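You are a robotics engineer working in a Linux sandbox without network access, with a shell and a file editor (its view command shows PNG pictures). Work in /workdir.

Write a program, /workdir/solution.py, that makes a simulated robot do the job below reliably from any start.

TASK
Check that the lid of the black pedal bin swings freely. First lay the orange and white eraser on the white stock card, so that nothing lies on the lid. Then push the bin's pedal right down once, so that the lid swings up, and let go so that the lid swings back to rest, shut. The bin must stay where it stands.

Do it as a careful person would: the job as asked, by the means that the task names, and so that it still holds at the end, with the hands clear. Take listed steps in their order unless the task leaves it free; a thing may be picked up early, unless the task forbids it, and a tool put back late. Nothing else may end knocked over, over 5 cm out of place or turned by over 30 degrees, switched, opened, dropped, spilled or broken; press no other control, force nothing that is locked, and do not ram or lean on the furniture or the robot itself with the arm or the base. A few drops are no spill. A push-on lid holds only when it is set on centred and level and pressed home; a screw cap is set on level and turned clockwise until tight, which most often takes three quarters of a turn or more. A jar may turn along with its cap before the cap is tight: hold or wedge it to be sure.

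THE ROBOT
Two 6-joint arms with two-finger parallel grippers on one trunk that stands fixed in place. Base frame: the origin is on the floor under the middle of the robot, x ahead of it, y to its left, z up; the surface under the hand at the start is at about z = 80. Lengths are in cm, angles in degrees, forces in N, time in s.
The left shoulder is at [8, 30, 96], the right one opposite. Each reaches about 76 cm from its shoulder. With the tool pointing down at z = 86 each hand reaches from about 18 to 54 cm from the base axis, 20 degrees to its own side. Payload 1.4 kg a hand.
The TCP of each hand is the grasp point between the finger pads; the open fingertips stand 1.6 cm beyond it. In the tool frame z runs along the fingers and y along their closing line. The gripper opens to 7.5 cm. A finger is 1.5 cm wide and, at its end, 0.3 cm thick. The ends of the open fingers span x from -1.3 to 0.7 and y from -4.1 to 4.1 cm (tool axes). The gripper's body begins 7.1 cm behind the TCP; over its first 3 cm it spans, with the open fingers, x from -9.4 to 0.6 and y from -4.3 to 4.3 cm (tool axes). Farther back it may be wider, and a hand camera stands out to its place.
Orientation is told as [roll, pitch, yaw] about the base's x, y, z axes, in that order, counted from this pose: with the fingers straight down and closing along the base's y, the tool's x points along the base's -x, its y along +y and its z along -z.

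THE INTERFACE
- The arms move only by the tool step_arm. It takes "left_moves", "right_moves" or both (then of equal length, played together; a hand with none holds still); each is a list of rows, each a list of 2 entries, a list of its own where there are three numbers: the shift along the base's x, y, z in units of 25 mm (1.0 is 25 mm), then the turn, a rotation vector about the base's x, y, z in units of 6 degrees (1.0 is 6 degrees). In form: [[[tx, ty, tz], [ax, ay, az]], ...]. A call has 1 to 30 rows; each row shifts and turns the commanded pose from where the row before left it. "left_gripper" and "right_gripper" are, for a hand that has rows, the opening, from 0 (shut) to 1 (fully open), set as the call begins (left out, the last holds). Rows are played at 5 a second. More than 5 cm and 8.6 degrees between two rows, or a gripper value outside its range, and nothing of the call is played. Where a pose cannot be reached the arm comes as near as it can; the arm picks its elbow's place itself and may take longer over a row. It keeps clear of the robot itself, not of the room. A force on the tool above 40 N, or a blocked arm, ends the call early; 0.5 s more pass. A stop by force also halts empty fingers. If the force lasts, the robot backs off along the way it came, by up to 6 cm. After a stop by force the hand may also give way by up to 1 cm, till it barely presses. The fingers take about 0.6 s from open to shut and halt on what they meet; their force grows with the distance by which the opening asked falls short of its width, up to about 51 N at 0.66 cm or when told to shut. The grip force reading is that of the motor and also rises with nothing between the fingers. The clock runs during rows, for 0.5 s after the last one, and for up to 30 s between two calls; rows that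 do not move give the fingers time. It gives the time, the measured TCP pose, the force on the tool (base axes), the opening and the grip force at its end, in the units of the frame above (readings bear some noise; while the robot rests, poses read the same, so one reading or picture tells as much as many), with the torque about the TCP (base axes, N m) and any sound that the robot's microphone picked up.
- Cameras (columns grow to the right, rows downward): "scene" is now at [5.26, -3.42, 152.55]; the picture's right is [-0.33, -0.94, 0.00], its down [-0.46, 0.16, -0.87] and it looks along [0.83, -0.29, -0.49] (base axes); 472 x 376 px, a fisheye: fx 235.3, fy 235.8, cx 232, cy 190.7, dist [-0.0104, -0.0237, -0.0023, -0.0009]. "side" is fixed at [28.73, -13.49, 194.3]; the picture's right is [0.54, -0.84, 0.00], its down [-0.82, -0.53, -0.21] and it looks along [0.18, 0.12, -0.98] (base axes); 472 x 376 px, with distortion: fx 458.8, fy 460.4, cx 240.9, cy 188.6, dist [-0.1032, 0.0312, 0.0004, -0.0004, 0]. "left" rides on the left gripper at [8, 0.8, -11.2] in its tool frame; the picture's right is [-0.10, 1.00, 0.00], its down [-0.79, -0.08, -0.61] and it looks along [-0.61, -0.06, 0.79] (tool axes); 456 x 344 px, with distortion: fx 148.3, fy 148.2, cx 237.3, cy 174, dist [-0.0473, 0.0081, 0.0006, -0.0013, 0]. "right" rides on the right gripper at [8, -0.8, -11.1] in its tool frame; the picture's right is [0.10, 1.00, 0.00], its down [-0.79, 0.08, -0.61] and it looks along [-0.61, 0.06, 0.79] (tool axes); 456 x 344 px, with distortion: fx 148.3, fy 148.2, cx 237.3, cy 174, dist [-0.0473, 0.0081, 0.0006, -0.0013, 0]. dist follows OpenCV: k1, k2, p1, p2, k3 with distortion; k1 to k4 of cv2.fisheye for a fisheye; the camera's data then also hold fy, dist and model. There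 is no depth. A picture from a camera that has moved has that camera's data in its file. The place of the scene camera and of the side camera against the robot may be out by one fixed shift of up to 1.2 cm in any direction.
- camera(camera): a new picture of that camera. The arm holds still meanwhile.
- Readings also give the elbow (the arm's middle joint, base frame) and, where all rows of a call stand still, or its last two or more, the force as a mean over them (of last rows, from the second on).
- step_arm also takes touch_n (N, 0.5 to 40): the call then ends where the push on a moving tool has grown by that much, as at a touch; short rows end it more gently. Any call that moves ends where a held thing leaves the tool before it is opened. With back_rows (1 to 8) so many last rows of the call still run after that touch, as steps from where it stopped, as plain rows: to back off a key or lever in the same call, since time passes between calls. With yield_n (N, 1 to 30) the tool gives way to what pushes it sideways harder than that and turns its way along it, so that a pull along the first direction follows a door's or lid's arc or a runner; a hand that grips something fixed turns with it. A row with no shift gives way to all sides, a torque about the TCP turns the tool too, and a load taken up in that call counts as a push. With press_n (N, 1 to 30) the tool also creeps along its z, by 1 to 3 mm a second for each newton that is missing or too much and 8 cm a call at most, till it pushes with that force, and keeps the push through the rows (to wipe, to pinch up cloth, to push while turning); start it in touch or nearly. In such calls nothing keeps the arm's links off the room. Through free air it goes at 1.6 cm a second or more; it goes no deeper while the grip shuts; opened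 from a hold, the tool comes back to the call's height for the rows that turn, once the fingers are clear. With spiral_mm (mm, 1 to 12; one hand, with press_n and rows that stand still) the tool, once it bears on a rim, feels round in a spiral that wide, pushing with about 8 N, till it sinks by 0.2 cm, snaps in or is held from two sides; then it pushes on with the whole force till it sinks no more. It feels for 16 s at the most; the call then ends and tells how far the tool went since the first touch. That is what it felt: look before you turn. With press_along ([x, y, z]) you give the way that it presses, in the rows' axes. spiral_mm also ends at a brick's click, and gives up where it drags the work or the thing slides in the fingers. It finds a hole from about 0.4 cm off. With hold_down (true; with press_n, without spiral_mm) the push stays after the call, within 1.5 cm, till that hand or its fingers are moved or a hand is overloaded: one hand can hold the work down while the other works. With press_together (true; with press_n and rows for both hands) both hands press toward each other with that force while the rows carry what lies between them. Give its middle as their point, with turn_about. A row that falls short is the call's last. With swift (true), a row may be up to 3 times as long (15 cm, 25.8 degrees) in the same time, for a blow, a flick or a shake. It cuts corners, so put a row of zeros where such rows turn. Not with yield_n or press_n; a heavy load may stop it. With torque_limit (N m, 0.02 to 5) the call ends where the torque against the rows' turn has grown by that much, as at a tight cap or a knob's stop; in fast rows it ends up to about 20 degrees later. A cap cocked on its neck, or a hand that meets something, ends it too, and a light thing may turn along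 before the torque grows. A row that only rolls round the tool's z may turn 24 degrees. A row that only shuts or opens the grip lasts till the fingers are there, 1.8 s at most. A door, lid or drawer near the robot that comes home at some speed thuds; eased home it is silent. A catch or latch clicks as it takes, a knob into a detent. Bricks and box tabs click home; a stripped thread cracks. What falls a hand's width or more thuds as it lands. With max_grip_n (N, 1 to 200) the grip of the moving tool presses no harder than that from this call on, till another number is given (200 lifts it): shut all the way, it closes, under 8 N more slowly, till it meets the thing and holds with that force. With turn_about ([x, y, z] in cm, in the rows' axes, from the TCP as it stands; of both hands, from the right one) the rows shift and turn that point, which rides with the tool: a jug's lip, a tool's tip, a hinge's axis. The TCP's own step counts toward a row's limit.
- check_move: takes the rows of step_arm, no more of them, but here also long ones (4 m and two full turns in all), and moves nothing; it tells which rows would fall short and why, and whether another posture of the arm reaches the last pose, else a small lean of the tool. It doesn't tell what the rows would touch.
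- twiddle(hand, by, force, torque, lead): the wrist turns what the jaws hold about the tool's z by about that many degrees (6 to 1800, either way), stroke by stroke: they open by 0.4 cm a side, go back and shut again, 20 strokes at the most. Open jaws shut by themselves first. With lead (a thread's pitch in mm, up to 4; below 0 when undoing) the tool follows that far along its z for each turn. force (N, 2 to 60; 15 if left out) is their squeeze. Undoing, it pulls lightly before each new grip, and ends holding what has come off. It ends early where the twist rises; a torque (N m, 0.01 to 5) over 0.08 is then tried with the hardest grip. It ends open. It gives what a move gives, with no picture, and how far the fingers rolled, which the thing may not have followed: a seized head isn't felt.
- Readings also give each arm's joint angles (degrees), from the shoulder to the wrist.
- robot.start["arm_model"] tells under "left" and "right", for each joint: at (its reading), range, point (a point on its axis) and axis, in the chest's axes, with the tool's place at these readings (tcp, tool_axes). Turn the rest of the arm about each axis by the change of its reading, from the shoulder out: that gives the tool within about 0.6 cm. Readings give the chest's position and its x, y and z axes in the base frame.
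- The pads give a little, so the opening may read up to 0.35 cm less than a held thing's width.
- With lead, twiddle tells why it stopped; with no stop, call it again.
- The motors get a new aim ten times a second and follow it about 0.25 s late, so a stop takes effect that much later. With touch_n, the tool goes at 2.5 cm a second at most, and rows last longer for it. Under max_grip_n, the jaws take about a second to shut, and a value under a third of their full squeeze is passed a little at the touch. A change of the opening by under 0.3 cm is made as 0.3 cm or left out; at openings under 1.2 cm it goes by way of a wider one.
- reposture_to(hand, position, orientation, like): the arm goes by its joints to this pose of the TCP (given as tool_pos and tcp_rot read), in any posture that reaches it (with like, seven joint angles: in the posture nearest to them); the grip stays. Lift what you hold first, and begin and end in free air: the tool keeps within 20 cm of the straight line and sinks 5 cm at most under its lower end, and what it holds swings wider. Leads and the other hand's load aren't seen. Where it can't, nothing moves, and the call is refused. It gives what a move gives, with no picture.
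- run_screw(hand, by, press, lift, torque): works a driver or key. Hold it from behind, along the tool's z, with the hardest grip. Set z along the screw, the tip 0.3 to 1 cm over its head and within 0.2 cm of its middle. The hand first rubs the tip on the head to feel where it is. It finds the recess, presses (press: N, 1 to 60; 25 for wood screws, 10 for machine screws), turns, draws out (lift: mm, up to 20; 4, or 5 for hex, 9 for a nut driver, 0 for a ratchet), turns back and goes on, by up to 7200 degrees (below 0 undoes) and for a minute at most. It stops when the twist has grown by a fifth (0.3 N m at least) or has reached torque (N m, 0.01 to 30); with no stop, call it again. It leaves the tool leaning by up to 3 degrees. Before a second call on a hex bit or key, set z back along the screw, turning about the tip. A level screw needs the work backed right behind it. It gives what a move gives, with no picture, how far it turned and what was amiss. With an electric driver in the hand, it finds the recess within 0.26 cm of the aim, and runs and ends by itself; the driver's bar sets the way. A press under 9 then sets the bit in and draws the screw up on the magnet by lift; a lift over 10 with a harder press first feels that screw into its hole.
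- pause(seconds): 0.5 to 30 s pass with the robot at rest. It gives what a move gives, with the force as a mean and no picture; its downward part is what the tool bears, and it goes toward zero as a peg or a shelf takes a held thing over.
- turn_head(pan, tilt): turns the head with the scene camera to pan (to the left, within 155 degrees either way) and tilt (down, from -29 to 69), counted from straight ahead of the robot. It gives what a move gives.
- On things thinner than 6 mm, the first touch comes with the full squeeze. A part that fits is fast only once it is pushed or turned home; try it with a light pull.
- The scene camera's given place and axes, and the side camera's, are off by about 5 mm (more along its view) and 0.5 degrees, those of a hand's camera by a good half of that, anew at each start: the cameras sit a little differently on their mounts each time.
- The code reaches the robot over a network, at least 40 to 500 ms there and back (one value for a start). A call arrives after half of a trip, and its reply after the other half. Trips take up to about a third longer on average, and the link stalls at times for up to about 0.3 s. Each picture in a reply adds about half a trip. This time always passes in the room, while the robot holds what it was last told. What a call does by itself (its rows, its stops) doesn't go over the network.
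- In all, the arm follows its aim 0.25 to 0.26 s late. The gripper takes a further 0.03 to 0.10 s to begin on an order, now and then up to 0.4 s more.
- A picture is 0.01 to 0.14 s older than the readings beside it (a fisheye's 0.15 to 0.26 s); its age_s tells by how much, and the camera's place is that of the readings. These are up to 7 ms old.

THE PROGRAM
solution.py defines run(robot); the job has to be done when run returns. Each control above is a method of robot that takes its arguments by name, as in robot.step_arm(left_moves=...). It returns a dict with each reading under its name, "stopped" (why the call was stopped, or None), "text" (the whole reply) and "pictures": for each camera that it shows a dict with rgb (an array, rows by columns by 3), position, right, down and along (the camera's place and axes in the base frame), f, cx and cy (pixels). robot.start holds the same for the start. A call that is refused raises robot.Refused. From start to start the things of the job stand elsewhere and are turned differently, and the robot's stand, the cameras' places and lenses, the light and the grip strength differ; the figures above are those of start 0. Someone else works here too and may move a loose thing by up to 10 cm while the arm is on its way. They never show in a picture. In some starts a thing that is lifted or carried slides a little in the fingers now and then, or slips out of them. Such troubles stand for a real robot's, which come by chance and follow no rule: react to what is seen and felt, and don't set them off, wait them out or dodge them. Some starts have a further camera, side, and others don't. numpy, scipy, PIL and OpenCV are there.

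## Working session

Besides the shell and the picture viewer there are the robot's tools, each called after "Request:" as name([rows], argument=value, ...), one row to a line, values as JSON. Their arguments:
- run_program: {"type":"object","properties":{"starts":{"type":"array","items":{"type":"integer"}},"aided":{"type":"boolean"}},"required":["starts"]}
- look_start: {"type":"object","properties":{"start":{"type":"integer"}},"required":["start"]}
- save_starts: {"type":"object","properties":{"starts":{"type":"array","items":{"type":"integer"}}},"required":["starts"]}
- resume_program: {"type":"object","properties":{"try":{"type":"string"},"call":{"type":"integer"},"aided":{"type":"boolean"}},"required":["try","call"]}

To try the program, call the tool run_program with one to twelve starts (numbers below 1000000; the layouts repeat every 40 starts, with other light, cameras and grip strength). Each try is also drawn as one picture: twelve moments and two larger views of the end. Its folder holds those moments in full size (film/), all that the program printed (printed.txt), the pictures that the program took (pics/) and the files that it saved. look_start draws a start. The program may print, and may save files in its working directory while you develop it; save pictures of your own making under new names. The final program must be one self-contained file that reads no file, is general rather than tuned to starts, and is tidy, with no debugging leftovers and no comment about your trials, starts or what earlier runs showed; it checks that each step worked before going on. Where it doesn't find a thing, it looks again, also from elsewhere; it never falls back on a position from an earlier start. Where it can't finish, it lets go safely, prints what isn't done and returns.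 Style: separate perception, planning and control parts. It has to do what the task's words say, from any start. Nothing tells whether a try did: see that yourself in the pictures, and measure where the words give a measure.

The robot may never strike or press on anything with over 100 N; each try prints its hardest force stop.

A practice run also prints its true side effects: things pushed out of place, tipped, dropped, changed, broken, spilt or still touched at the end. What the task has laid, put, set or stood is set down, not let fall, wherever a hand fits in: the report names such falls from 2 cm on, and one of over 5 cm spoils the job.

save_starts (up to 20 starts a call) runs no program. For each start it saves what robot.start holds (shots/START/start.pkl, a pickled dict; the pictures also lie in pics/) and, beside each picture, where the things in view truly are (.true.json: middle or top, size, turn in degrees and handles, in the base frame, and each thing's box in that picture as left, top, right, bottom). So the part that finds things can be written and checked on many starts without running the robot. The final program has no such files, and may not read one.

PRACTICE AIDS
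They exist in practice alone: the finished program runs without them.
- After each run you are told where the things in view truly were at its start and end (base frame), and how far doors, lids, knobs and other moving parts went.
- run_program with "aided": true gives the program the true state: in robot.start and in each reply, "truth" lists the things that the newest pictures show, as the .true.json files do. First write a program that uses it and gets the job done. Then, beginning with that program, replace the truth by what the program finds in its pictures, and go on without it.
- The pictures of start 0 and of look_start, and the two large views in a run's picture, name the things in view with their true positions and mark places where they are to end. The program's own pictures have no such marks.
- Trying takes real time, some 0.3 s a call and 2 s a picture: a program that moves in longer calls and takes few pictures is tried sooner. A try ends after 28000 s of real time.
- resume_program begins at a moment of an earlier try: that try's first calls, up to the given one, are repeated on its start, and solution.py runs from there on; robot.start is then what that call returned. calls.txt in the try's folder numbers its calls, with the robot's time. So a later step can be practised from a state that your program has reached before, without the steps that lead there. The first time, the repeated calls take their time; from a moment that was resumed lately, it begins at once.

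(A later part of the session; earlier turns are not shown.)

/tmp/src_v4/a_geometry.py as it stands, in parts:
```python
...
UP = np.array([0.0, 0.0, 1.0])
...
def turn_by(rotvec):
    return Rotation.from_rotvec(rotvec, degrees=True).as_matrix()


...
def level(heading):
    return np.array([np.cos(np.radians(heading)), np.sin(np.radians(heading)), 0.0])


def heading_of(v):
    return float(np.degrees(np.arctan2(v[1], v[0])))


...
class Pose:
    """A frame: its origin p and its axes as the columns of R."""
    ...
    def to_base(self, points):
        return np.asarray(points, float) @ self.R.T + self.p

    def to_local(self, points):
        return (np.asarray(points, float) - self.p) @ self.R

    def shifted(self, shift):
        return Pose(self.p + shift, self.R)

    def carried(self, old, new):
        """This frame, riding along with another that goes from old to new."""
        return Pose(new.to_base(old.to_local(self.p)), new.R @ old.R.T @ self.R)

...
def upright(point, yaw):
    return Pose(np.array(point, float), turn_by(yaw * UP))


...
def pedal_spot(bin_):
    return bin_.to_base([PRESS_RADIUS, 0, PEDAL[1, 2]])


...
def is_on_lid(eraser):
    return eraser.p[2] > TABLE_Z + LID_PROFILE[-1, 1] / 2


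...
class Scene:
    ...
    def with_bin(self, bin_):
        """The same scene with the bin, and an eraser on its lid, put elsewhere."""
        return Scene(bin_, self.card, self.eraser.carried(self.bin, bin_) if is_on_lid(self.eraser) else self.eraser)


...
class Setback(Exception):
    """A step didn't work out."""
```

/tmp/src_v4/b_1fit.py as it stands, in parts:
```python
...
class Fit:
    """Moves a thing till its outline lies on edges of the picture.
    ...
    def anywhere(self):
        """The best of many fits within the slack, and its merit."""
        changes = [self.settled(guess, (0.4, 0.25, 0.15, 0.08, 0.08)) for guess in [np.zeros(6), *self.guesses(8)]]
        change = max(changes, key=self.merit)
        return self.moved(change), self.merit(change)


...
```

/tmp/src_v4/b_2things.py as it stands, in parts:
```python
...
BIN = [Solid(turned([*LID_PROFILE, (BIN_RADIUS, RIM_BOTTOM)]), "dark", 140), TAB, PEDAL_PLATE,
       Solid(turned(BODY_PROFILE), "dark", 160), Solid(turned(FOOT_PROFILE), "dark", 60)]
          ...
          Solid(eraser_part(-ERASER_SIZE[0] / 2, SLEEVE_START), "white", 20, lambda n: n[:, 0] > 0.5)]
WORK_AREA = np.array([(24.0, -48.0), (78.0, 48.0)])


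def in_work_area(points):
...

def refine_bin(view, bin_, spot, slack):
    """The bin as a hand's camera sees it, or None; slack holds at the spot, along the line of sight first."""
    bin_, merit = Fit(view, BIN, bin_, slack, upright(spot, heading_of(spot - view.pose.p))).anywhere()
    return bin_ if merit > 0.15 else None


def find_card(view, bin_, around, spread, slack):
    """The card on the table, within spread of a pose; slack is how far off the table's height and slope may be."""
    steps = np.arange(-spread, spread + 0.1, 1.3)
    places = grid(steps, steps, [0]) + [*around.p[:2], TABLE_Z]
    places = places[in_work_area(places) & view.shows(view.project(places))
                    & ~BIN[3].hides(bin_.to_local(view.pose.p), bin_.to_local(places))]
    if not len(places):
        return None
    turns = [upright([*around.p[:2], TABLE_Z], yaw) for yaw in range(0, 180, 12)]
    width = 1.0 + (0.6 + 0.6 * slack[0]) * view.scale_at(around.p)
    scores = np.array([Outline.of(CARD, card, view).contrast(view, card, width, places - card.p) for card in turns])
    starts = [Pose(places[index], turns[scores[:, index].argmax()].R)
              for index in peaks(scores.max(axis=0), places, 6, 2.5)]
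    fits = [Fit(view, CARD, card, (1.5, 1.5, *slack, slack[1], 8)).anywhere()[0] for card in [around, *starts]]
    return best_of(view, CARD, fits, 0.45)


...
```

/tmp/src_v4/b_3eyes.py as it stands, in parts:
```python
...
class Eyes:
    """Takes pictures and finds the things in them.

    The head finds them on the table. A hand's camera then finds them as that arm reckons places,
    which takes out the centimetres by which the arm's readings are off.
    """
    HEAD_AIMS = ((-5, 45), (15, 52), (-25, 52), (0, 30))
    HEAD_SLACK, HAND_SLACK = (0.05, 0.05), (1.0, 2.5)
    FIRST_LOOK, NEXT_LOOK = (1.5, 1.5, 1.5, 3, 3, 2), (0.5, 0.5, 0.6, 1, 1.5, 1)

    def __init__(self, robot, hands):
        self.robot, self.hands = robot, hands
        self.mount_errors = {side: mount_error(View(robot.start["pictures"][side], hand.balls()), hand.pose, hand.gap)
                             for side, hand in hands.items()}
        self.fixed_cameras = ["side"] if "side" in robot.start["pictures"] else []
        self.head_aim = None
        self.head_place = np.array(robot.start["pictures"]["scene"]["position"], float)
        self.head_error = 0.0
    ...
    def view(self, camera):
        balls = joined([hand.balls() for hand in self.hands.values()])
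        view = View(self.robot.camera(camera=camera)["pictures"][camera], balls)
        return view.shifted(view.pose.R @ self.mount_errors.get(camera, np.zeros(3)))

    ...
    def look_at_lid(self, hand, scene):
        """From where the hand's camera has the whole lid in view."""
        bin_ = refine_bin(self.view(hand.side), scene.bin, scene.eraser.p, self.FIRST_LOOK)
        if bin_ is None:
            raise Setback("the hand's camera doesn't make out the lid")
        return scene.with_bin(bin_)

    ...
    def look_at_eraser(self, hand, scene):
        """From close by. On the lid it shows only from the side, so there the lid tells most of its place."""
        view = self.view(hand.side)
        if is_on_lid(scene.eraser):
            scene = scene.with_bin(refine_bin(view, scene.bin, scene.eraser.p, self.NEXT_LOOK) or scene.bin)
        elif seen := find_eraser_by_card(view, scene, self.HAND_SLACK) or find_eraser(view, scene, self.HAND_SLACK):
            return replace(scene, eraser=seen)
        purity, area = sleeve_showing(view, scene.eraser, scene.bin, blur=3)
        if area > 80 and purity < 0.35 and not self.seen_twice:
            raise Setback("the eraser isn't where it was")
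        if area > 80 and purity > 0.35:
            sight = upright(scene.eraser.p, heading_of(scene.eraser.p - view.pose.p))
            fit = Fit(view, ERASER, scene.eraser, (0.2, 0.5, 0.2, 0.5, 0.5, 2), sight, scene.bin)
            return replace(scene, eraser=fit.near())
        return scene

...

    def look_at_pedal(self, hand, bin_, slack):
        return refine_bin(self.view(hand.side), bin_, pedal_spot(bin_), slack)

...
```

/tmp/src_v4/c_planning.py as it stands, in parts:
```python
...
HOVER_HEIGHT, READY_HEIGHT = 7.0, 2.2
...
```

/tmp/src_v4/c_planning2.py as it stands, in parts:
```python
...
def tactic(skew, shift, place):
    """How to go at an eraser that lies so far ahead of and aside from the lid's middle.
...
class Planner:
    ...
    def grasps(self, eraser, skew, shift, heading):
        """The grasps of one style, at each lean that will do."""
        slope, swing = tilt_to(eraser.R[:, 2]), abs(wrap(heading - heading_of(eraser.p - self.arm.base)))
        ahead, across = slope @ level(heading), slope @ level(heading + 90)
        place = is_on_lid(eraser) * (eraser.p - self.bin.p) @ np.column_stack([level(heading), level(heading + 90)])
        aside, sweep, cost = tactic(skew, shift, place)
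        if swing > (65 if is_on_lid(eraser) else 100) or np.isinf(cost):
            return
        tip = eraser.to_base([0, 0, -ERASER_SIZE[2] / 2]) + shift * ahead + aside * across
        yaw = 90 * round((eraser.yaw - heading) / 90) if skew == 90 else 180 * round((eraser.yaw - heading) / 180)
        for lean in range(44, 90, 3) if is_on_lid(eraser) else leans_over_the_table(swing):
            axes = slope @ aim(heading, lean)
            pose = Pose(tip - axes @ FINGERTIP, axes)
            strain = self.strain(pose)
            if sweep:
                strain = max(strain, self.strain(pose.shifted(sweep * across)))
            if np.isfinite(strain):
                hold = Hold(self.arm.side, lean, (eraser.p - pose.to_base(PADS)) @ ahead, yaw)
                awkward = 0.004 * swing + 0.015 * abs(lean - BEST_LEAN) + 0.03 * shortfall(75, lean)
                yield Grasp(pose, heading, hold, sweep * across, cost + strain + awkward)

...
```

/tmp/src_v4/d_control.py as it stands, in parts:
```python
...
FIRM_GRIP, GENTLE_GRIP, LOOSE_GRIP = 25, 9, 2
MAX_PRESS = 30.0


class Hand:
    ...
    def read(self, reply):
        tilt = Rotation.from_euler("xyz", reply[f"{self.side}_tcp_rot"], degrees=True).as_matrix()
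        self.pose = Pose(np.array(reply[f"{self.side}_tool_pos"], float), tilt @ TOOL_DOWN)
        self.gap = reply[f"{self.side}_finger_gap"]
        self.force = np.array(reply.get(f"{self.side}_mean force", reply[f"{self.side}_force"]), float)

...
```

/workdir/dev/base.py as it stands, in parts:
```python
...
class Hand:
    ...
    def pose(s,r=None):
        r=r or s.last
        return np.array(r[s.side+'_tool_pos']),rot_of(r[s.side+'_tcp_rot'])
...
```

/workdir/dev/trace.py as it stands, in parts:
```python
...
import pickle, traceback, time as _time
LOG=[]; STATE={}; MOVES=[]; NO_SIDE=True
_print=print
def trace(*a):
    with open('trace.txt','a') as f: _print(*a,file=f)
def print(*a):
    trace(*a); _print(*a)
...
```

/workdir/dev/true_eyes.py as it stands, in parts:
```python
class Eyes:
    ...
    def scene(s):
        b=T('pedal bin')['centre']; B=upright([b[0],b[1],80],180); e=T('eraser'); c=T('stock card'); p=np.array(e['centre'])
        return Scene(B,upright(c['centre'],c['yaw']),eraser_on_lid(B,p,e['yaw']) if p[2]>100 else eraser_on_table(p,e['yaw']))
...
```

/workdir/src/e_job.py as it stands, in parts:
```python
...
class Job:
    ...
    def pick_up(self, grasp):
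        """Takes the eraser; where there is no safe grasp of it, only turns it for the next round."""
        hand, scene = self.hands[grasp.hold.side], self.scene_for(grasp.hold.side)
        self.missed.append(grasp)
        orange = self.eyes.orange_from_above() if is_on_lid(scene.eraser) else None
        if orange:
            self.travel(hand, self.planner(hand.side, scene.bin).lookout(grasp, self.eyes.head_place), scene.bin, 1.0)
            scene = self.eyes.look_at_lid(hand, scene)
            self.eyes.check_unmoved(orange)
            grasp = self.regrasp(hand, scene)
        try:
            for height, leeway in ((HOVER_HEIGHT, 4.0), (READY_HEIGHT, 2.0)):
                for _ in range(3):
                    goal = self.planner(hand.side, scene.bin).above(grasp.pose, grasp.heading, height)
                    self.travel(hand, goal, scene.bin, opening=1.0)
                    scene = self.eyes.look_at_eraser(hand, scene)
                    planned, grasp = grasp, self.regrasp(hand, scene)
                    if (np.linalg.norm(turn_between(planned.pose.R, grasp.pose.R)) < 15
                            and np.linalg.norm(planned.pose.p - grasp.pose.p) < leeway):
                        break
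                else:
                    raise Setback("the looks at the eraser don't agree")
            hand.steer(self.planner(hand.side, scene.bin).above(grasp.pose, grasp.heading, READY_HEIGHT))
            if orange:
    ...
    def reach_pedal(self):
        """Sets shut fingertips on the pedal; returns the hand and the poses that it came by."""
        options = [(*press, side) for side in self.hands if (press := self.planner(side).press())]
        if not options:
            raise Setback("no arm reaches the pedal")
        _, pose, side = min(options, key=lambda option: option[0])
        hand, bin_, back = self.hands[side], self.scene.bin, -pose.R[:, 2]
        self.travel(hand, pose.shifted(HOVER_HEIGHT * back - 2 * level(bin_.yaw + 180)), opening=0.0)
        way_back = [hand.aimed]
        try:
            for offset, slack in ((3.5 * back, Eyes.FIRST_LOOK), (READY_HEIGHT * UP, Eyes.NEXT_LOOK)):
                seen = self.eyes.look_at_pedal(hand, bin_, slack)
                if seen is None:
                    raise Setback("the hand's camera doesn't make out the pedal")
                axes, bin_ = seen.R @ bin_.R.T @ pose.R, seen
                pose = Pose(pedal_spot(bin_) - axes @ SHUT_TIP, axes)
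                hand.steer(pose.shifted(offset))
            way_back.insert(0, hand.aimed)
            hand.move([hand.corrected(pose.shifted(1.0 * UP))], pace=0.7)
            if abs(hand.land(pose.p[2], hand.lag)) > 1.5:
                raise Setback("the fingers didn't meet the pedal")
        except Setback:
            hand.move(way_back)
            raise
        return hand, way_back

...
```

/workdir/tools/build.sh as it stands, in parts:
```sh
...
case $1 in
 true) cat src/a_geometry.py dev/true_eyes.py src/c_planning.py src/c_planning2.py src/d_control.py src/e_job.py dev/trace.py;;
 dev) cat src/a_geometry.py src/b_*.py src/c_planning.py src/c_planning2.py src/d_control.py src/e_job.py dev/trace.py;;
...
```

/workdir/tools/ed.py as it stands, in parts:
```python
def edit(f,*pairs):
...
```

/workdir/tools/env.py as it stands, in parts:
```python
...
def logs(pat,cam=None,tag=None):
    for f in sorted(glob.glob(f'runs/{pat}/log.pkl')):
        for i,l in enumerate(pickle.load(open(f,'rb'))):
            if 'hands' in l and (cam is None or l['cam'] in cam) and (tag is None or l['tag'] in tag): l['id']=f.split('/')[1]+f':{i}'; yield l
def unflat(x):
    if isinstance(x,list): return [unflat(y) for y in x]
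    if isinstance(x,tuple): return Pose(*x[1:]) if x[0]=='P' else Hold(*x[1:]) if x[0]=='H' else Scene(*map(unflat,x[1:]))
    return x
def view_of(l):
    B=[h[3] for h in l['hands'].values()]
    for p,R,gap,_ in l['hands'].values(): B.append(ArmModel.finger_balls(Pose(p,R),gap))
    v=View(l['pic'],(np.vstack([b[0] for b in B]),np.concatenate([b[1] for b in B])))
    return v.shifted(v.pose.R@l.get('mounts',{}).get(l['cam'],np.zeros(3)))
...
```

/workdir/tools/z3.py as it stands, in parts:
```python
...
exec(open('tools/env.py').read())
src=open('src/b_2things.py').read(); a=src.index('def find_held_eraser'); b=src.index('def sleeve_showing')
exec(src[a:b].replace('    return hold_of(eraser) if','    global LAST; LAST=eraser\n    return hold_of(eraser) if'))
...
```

```bash
cd /workdir; python3 - <<'E'
exec(open('tools/ed.py').read())
edit('src/b_2things.py',('def refine_bin(','def find_card('),'''def refine_bin(view, bin_, spot, seen_before=False):
    """The bin as a hand's camera sees it, or None. The slack holds at the spot, along the line of sight first.

    A wrist may sag so much that the spot lies far above or below its expected place. Unless the picture bears out
    the last look, the search therefore starts at several heights.
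    """
    anchor = upright(spot, heading_of(spot - view.pose.p))
    fits = [Fit(view, BIN, bin_, NARROW_SLACK, anchor).anywhere()] if seen_before else []
    for rise in () if fits and fits[0][1] > 0.24 else (0.0, -3.0, 3.0):
        start = bin_.carried(anchor, Pose(spot + rise * UP, anchor.R @ turn_by([0, -1.2 * rise, 0])))
        fit, merit = Fit(view, BIN, start, WIDE_SLACK, anchor.shifted(rise * UP)).anywhere()
        fits.append((fit, merit - 0.007 * abs(rise) - 0.06 * seen_before))
    bin_, merit = max(fits, key=lambda option: option[1])
    return bin_ if merit > 0.18 else None


''')
edit('src/b_2things.py','WORK_AREA = np.array([(24.0, -48.0), (78.0, 48.0)])\n','WORK_AREA = np.array([(24.0, -48.0), (78.0, 48.0)])\nWIDE_SLACK, NARROW_SLACK = (1.5, 1.5, 1.5, 3, 3, 2), (0.5, 0.5, 0.6, 1, 1.5, 1)\n')
edit('src/b_3eyes.py','    FIRST_LOOK, NEXT_LOOK = (1.5, 1.5, 1.5, 3, 3, 2), (0.5, 0.5, 0.6, 1, 1.5, 1)\n','')
edit('src/b_3eyes.py','scene.bin, scene.eraser.p, self.FIRST_LOOK)','scene.bin, scene.eraser.p)')
edit('src/b_3eyes.py','scene.eraser.p, self.NEXT_LOOK)','scene.eraser.p, seen_before=True)')
edit('src/b_3eyes.py','''    def look_at_pedal(self, hand, bin_, slack):
        return refine_bin(self.view(hand.side), bin_, pedal_spot(bin_), slack)''','''    def look_at_pedal(self, hand, bin_, seen_before):
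        return refine_bin(self.view(hand.side), bin_, pedal_spot(bin_), seen_before)''')
edit('src/e_job.py','''            for offset, slack in ((3.5 * back, Eyes.FIRST_LOOK), (READY_HEIGHT * UP, Eyes.NEXT_LOOK)):
                seen = self.eyes.look_at_pedal(hand, bin_, slack)''','''            for offset, seen_before in ((3.5 * back, False), (READY_HEIGHT * UP, True)):
                seen = self.eyes.look_at_pedal(hand, bin_, seen_before)''')
edit('src/e_job.py','scene = self.eyes.look_at_lid(hand, scene)','scene = self.eyes.look_at_lid(hand, self.scene)')
edit('src/d_control.py','''        for _ in range(3):
            if np.linalg.norm(goal.p - self.pose.p) < tolerance:''','''        for _ in range(3):
            if np.linalg.norm(self.aimed.p - self.pose.p) > MOST_TRAIL:
                raise Setback(f"something is in the {self.side} hand's way")
            if np.linalg.norm(goal.p - self.pose.p) < tolerance:''')
edit('src/d_control.py','MAX_PRESS = 30.0\n','MAX_PRESS = 30.0\nMOST_TRAIL = 2.3\n')
E
tools/build.sh dev
cat > tools/w8.py <<'E'
exec(open('tools/env.py').read())
for l in logs('024_start68',('left',),('look_at_lid','look_at_eraser')):
    v=view_of(l); sc=unflat(l['args'])[0]; t=time.time()
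    b=refine_bin(v,sc.bin,sc.eraser.p,l['tag']!='look_at_lid'); print(l['id'],l['tag'],sc.eraser.p,b and sc.with_bin(b).eraser.p,round(time.time()-t,1))
E
python3 tools/w8.py; time python3 tools/p4.py rnd 120 | cut -c1-210
```

```text
024_start68:2 look_at_lid [ 56.83  -7.04 119.3 ] [ 56.75  -8.21 122.94] 2.1
024_start68:4 look_at_eraser [ 57.08  -9.5  117.04] [ 57.69 -10.94 122.56] 2.5
024_start68:5 look_at_eraser [ 56.96  -9.55 116.64] [ 55.61 -10.85 119.31] 2.8
024_start68:14 look_at_lid [ 59.61 -11.12 116.36] [ 59.53  -9.67 122.82] 1.9
024_start68:16 look_at_eraser [ 60.32 -10.72 118.08] [ 59.46  -9.54 121.83] 2.9
024_start68:17 look_at_eraser [ 60.32 -10.72 118.08] [ 60.27 -10.4  118.84] 2.7
cost pct [1.43 2.2  2.59 3.27 3.71] none 0.0 sweeps 0.025
0 [ 60. -10.] [2.1 0.5] y-87 | r c5.3 h57 sk-36 l83 bite0.7 as-0.3 r2.1 SW | r c4.1 h48 sk-9 l80 bite1.8 as0.1 r2.9
4 [ 60. -15.] [ 2.9 -0.4] y-75 | r c6.7 h60 sk-45 l89 bite1.0 as-0.1 r2.9 SW | r c4.8 h60 sk0 l86 bite1.4 as1.0 r3.2
20 [60. -5.] [2.  1.9] y4 | l c4.0 h-14 sk-18 l86 bite0.9 as0.3 r2.8 SW | l c2.9 h-32 sk-18 l83 bite2.2 as-1.0 r3.4
33 [ 60. -10.] [ 2.6 -1.7] y-44 | r c4.6 h46 sk90 l80 bite2.1 as0.0 r3.1
72 [ 60. -15.] [0.  0.3] y-69 | r c4.2 h21 sk-90 l83 bite2.1 as-0.0 r0.3
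real	0m30.468s
user	0m56.404s
sys	0m0.125s
```

```bash
cd /workdir; for s in 69 87 92 93 97; do echo "=== $s"; grep -vE "orange_from|look_at_pedal|lid_angle|!!.*(click|thud)|grip \(0.0, 25|rise |Done|mounts" runs/024_start$s/trace.txt | sed 's/  */ /g; s/\[ /[/g; s/bin turn \[[^]]*\] //; s/bin \[[^]]*\] y[-0-9]* //' | cut -c1-140 | head -24; done
```

```text
=== 69
 8.1 survey card [49.3 11.1 80. ] y93 er [55. -9.2 119.5] y45 E[54.3, -9.1, 119.5] y-130.0 t4 C[48.8, 10.8] y-87.0
 8.1 choose_grasp right c0.7 h45 l71 a0.6 W [54.8 -10.6 119.9] skew -0
 16.0 look_at_lid er [54.7 -9.2 117.6] y45 E[54.3, -9.1, 119.5] y-130.0 t4
 19.3 look_at_eraser er [54.6 -9. 118.2] y45 E[54.3, -9.1, 119.5] y-130.0 t4
 22.0 look_at_eraser er [54.5 -9.4 118.3] y45 E[54.3, -9.1, 119.5] y-130.0 t4
 29.3 land 0.36 free -0.3 [53.17 -9.53 119.16] lag[0.1 -0. 0.3] F[-4. -1. -4.] gap 7.51 E[54.3, -9.1, 119.5] y-130.0 t4
 29.3 straddle_eraser right c0.8 h45 l71 a0.6 W [53. -9.5 118.8]
 36.0 grip (0.0, 9) gap 2.15 E[53.8, -8.3, 119.4] y-133.0 t4
 48.1 look_at_card card [49.1 9.8 79.2] y90 tilt 29 a0.6 E[38.4, 5.2, 90.1] y-143.0 t24 C[48.8, 10.8] y-87.0
 56.4 grip (0.0, 2) gap 2.18 E[49.4, 10.4, 82.6] y-155.0 t24
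 68.3 land 0.65 free 0.6 [49.33 10.28 81.41] lag[0.9 1. 0.9] F[1. 1. -0.] gap 2.18 E[50.1, 11.1, 80.8] y-155.0 t1
 70.8 grip (0.6106666666666667,) gap 4.59 E[50.1, 11.2, 80.7] y-155.0 t0
 74.0 release_on h23 l42 c2.0 [49.1 9.8 80.6] E[50.0, 11.2, 80.7] y-155.0 t0 C[49.1, 11.3] y-87.0
 78.6 survey card [49.5 11.6 80. ] y93 er [50.6 11.7 80.6] y18 E[50.0, 11.2, 80.7] y-155.0 t0 C[49.1, 11.3] y-87.0
 78.6 choose_grasp left c0.3 h18 l24 a-0.9 W [51.2 11.9 81.7] skew 0
 85.4 look_at_eraser er [50.8 10.4 81.1] y26 E[50.0, 11.2, 80.7] y-155.0 t0
 88.2 look_at_eraser er [50.4 10.4 80.8] y26 E[50.0, 11.2, 80.7] y-155.0 t0
 100.5 land 0.11 free 0.8 [51.31 10.38 82.05] lag[0.2 -0.1 1.3] F[-1. 1. 4.] gap 7.47 E[50.1, 11.1, 80.7] y-155.0 t0
 100.5 straddle_eraser left c0.6 h17 l18 a-1.0 W [51.1 10.6 81.9]
 106.2 grip (0.0, 9) gap 2.18 E[50.3, 10.8, 80.7] y-166.0 t0
 116.3 look_at_card card [49.3 10.7 80.3] y95 tilt -0 a-1.0 E[49.3, 14.7, 87.8] y104.0 t1 C[49.3, 11.2] y-87.0
 124.1 grip (0.0, 2) gap 2.18 E[49.8, 11.6, 81.4] y103.0 t1
 132.8 land 0.11 free 0.5 [49.9 9.82 82.07] lag[0.1 0. 0.7] F[-7. 2. 0.] gap 2.18 E[49.8, 11.6, 80.7] y103.0 t0
 135.3 grip (0.6106666666666667,) gap 4.59 E[50.0, 11.6, 80.7] y103.0 t0
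=== 87
 8.1 survey card [45.8 4.1 80. ] y154 er [59.4 -13.7 119.3] y-85 E[57.8, -13.4, 119.4] y99.0 t4 C[44.4, 4.0] y-26.0
 8.1 choose_grasp left c4.8 h-58 l89 a2.1 W SWEEP [58. -11.4 119.3] skew 27
 17.0 look_at_lid er [59.1 -15.7 121. ] y-85 E[57.8, -13.4, 119.4] y99.0 t4
Trying again: the left arm doesn't reach the eraser.
 22.7 survey card [45.8 4.1 80. ] y154 er [59.4 -13.7 119.3] y-85 E[57.8, -13.4, 119.4] y99.0 t4 C[44.4, 4.0] y-26.0
 22.7 choose_grasp right c6.5 h59 l83 a2.0 W SWEEP [58.4 -16.1 119.6] skew -36
 30.4 look_at_lid er [58.1 -13.6 121.4] y-85 E[57.8, -13.4, 119.4] y99.0 t4
 32.9 look_at_eraser er [57.8 -13.6 121.3] y-84 E[57.8, -13.4, 119.4] y99.0 t4
 35.2 look_at_eraser er [57.5 -13.9 120.6] y-84 E[57.8, -13.4, 119.4] y99.0 t4
 45.4 land 0.86 free -0.7 [56.29 -16.28 121.66] lag[-0.3 -0.1 0.2] F[-4. -0. -4.] gap 7.5 E[57.8, -13.4, 119.4] y99.0 t4
 45.4 straddle_eraser right c5.8 h60 l80 a2.0 W SWEEP [56.5 -16.3 120.8]
 51.6 sweep [54.41 -14.93 122.56] lag[-0.2 0.1 0.3] F[-4. 1. -4.] gap 7.5 E[57.2, -11.9, 119.3] y72.0 t4
 58.4 survey card [45.8 4.1 80. ] y154 er [58.9 -12. 119.3] y-107 E[57.2, -11.9, 119.3] y72.0 t4 C[44.4, 4.0] y-26.0
 58.4 choose_grasp right c4.5 h-17 l74 a0.4 L [56.2 -12.2 120.7] skew -89
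 64.8 look_at_lid er [58. -11.3 121.4] y-106 E[57.2, -11.9, 119.3] y72.0 t4
 67.2 look_at_eraser er [57.8 -11.5 120.8] y-107 E[57.2, -11.9, 119.3] y72.0 t4
 69.6 look_at_eraser er [57.7 -12.3 120.6] y-106 E[57.2, -11.9, 119.3] y72.0 t4
 77.7 land 0.17 free -0.4 [56.78 -12.05 120.96] lag[-0. 0. 0.1] F[-0. -1. -1.] gap 7.5 E[57.2, -11.9, 119.3] y72.0 t4
 77.7 straddle_eraser right c5.3 h-16 l80 a0.5 L [56.7 -12. 120.8]
 80.9 grip (0.0, 9) gap 6.17 E[57.2, -12.2, 119.3] y72.0 t4
 93.3 look_at_card card [44.6 5.2 81.7] y155 tilt 38 a0.5 E[40.2, -2.0, 88.4] y138.0 t40 C[44.4, 4.0] y-26.0
 101.3 grip (0.0, 2) gap 6.19 E[44.7, 3.7, 83.4] y140.0 t34
 109.5 land 0.09 free 0.1 [44.68 5.28 83.25] lag[0.4 0.4 0.3] F[2. 2. -1.] gap 6.19 E[45.2, 4.2, 81.5] y140.0 t32
 112.0 grip (1.0,) gap 7.49 E[45.0, 4.0, 80.7] y139.0 t0
=== 92
 8.9 survey card [56.5 10.7 80. ] y79 er [61. -9.4 119.4] y-29 E[61.6, -10.6, 119.5] y150.0 t4 C[57.4, 9.2] y-102.0
 8.9 choose_grasp left c3.5 h-29 l86 a2.1 W [58.5 -8.3 119.6] skew 0
 18.2 look_at_lid er [62.7 -11.4 119.1] y-29 E[61.6, -10.6, 119.5] y150.0 t4
Trying again: the left arm doesn't reach the eraser.
 24.2 survey card [56.5 10.7 80. ] y79 er [61.1 -9.4 119.4] y-29 E[61.6, -10.6, 119.5] y150.0 t4 C[57.4, 9.2] y-102.0
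 24.2 choose_grasp right c4.3 h-29 l89 a2.7 W [58.1 -8. 119.6] skew 0
 33.2 look_at_lid er [61.4 -10.9 118.8] y-29 E[61.6, -10.6, 119.5] y150.0 t4
 36.9 look_at_eraser er [61.3 -11.2 119. ] y-29 E[61.6, -10.6, 119.5] y150.0 t4
 39.8 look_at_eraser er [61.6 -10.6 118.3] y-29 E[61.6, -10.6, 119.5] y150.0 t4
 52.7 land 0.95 free 0.3 [59.76 -8.53 119.3 ] lag[-0.2 -0.2 0.7] F[-6. -4. -4.] gap 7.5 E[61.6, -10.6, 119.5] y150.0 t4
Trying again: the fingers didn't get down beside the eraser.
 60.9 survey card [56.5 10.7 80. ] y79 er [61.1 -9.4 119.4] y-29 E[61.6, -10.6, 119.5] y150.0 t4 C[57.4, 9.2] y-102.0
 60.9 choose_grasp right c4.3 h-29 l89 a2.1 W [59.8 -8.4 118.3] skew 0
 68.8 look_at_lid er [62.2 -10.8 118.9] y-29 E[61.6, -10.6, 119.5] y150.0 t4
 72.0 look_at_eraser er [61.9 -10.8 119. ] y-28 E[61.6, -10.6, 119.5] y150.0 t4
 74.7 look_at_eraser er [62. -10.7 118.8] y-28 E[61.6, -10.6, 119.5] y150.0 t4
 86.1 land 0.18 free 0.3 [59.62 -9.64 119.13] lag[-0.3 -0.1 0.8] F[-8. -5. -5.] gap 7.5 E[61.6, -10.6, 119.5] y150.0 t4
 86.1 straddle_eraser right c4.1 h-28 l89 a2.1 W [59.5 -9.6 118.9]
 93.2 grip (0.0, 9) gap 2.14 E[61.6, -10.9, 119.5] y150.0 t4
 106.0 look_at_card card [57.2 9.2 79.7] y78 tilt 45 a3.2 E[45.7, 7.0, 90.2] y-163.0 t46 C[57.4, 9.2] y-102.0
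 118.5 grip (0.0, 2) gap 2.19 E[57.4, 11.6, 84.1] y-164.0 t46
 128.8 land 0.31 free 0.2 [54.6 10.18 81.56] lag[0.5 0.4 0.4] F[3. 2. -1.] gap 2.19 E[57.5, 11.3, 80.9] y-162.0 t2
 131.8 grip (0.612,) gap 4.58 E[57.5, 11.3, 80.7] y-162.0 t0
 135.2 release_on h19 l42 c3.1 [57.6 11.4 80.6] E[57.5, 11.3, 80.7] y-162.0 t0 C[57.8, 9.7] y-102.0
=== 93
 8.9 survey card [53.5 9.8 80. ] y50 er [65.4 -16.7 119.2] y-92 E[63.9, -16.2, 119.3] y89.0 t4 C[52.3, 9.7] y-130.0
 8.9 choose_grasp right c7.9 h52 l86 a2.1 W SWEEP [64.1 -19. 119.4] skew -36
 17.2 look_at_lid er [64.7 -16.2 121. ] y-92 E[63.9, -16.2, 119.3] y89.0 t4
 20.4 look_at_eraser er [64.3 -15.9 121.6] y-93 E[63.9, -16.2, 119.3] y89.0 t4
 23.5 look_at_eraser er [64. -15.4 121.3] y-93 E[63.9, -16.2, 119.3] y89.0 t4
 42.4 land -0.25 free 0.4 [62.1 -17.69 121.2 ] lag[-0.2 -0.2 0.9] F[-5. -0. -4.] gap 7.49 E[63.9, -16.2, 119.3] y89.0 t4
 42.4 straddle_eraser right c5.2 h51 l86 a2.1 W SWEEP [62.6 -17.7 121.4]
 48.8 sweep [60.36 -15.92 121.52] lag[-0.2 0.1 0.2] F[-8. 1. -6.] gap 7.49 E[63.7, -14.7, 119.3] y51.0 t4
 56.0 survey card [53.4 9.8 80. ] y50 er [65.1 -15.3 119.3] y-126 E[63.7, -14.7, 119.3] y51.0 t4 C[52.3, 9.7] y-130.0
 56.0 choose_grasp right c3.9 h53 l86 a2.1 W [62.5 -16.6 121.2] skew -0
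 64.0 look_at_lid er [64.2 -14.9 122. ] y-126 E[63.7, -14.7, 119.3] y51.0 t4
 67.0 look_at_eraser er [64. -15.1 121.8] y-126 E[63.7, -14.7, 119.3] y51.0 t4
 70.0 look_at_eraser er [63.9 -14.7 121.3] y-126 E[63.7, -14.7, 119.3] y51.0 t4
 88.0 land -0.06 free 0.5 [61.7 -16.55 121.32] lag[-0.2 0. 0.9] F[-6. -1. -4.] gap 7.49 E[63.7, -14.7, 119.3] y51.0 t4
 88.0 straddle_eraser right c3.3 h54 l83 a2.0 W [62.2 -16.7 121.4]
 94.8 grip (0.0, 9) gap 2.16 E[63.7, -14.8, 119.3] y55.0 t5
 106.2 look_at_card card [52.7 11.6 82. ] y51 tilt 40 a1.7 E[54.1, 8.4, 88.8] y40.0 t46 C[52.3, 9.7] y-130.0
 109.0 look_at_card card [52.6 11.6 82.2] y51 tilt 36 a1.5 E[53.3, 10.2, 88.2] y42.0 t43 C[52.3, 9.7] y-130.0
 117.8 grip (0.0, 2) gap 2.2 E[53.4, 10.5, 83.6] y42.0 t41
 127.0 land 0.49 free 0.8 [51.61 10.86 84.15] lag[0.6 0.5 0.9] F[-1. -1. -0.] gap 2.2 E[53.6, 10.8, 81.2] y41.0 t11
 129.9 grip (0.6133333333333333,) gap 4.57 E[53.6, 10.7, 80.7] y41.0 t0
 132.3 release_on h42 l48 c1.0 [52.6 11.6 80.6] E[53.6, 10.7, 80.7] y41.0 t0 C[52.3, 9.7] y-130.0
 137.4 survey card [53.5 9.8 80. ] y50 er [54.7 11. 80.6] y-136 E[53.6, 10.7, 80.7] y41.0 t0 C[52.3, 9.7] y-130.0
 164.3 land -0.50 free 0.5 [45.47 -13.69 86.83] lag[0.1 0.2 1.1] F[0. 1. 5.] gap 0.0 E[53.6, 10.7, 80.7] y41.0 t0
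=== 97
 9.3 survey card [51.1 16.4 80. ] y51 er [60.6 -3.1 119.4] y-142 E[60.8, -3.0, 119.4] y42.0 t4 C[51.1, 15.7] y52.0
 9.3 choose_grasp right c1.7 h38 l80 a2.0 W [59. -5.3 119.8] skew 0
 18.4 look_at_lid er [61.3 -2.9 121. ] y-142 E[60.8, -3.0, 119.4] y42.0 t4
 22.3 look_at_eraser er [61.1 -3.1 120.8] y-142 E[60.8, -3.0, 119.4] y42.0 t4
 25.7 look_at_eraser er [60.4 -3.5 120.3] y-142 E[60.4, -6.1, 119.5] y41.0 t4
Trying again: the eraser isn't where it was.
 39.4 survey card [51.1 16.4 80. ] y51 er [60.1 -6.1 119.4] y-138 E[60.4, -6.1, 119.5] y41.0 t4 C[51.1, 15.7] y52.0
 39.4 choose_grasp right c1.2 h42 l77 a0.1 W [58.8 -6.2 120.6] skew -0
 47.3 look_at_lid er [60.7 -5.9 120.9] y-138 E[60.4, -6.1, 119.5] y41.0 t4
 50.7 look_at_eraser er [60.3 -6.1 120.8] y-138 E[60.4, -6.1, 119.5] y41.0 t4
 53.7 look_at_eraser er [60. -6.5 120.2] y-138 E[60.4, -6.1, 119.5] y41.0 t4
 65.6 land 0.67 free -0.7 [58.09 -6.61 121.19] lag[-0.1 -0.1 -0. ] F[-4. -1. -5.] gap 7.49 E[60.4, -6.1, 119.5] y41.0 t4
 65.6 straddle_eraser right c0.9 h42 l77 a0.7 W [58.4 -6.6 120.5]
 72.8 grip (0.0, 9) gap 2.16 E[60.0, -5.4, 119.6] y42.0 t4
 86.2 look_at_card card [51. 16.6 81.3] y52 tilt 32 a0.9 E[50.2, 14.9, 88.2] y37.0 t35 C[51.1, 15.7] y52.0
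 94.9 grip (0.0, 2) gap 2.16 E[52.0, 16.1, 83.1] y36.0 t28
 110.7 land 0.19 free 0.0 [50.17 16.12 82.93] lag[-0.1 0. -0.1] F[1. 2. -1.] gap 2.2 E[52.1, 16.2, 80.8] y36.0 t3
 113.9 grip (0.6133333333333333,) gap 4.57 E[52.1, 16.2, 80.7] y36.0 t0
 116.4 release_on h36 l48 c0.9 [51. 16.6 80.6] E[52.1, 16.2, 80.7] y36.0 t0 C[51.0, 15.6] y52.0
 122.4 survey card [51.1 16.3 80. ] y51 er [52.3 16.8 80.6] y-149 E[52.1, 16.2, 80.7] y36.0 t0 C[51.0, 15.6] y52.0
 152.5 land -0.46 free 0.9 [45.58 -5.71 86.99] lag[0.1 -0.2 1.4] F[1. -2. 4.] gap 0.0 E[52.1, 16.2, 80.7] y36.0 t0
 174.1 press 2.80 [45.54 -5.81 84.19] lag[0.1 -0.3 6.1] F[-8. 3. 18.] gap 0.0 pedal 6.5
 192.1 survey card [51.1 16.3 80. ] y51 er [52.3 16.8 80.6] y-148 E[52.1, 16.2, 80.7] y36.0 t0 C[51.0, 15.6] y52.0
time 192.1 calls 77
```

```bash
cd /workdir; python3 - <<'E'
exec(open('tools/ed.py').read())
edit('src/c_planning2.py','''        place = is_on_lid(eraser) * (eraser.p - self.bin.p) @ np.column_stack([level(heading), level(heading + 90)])
        aside, sweep, cost = tactic(skew, shift, place)
''','''        off_middle = is_on_lid(eraser) * (eraser.p - self.bin.to_base(self.bin.to_local(eraser.p) * UP))
        aside, sweep, cost = tactic(skew, shift, (off_middle @ level(heading), off_middle @ level(heading + 90)))
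''')
edit('dev/trace.py','NO_SIDE=True','NO_SIDE=False')
E
tools/build.sh dev; python3 tools/p4.py lay 3.0 | cut -c1-150 | awk '/SW|NONE|LOOP|c[4-9]/'; echo; python3 tools/p4.py lay 0 | cut -c1-150 | awk '/SW|NONE|LOOP|c[4-9]/'
```

```text
 7  | l c4.8 h-54 sk27 l89 bite1.2 as-0.0 r3.2 SW | r c5.3 h-36 sk18 l89 bite0.9 as-0.4 r2.8 SW | r c4.2 h-27 sk9 l83 bite1.8 as-0.8 r2.9
 9  | r c3.8 h25 sk27 l83 bite1.1 as0.1 r1.7 SW | r c2.7 h25 sk0 l83 bite2.0 as1.0 r2.8
12  | r c5.7 h60 sk90 l86 bite1.5 as0.0 r1.7
13  | r c6.8 h53 sk-36 l89 bite0.7 as-0.3 r4.1 SW | r c4.5 h53 sk0 l86 bite1.4 as1.0 r3.9

13  | r c5.2 h62 sk-27 l89 bite1.2 as0.0 r4.1 SW | r c3.3 h62 sk0 l86 bite2.0 as1.0 r3.7
```

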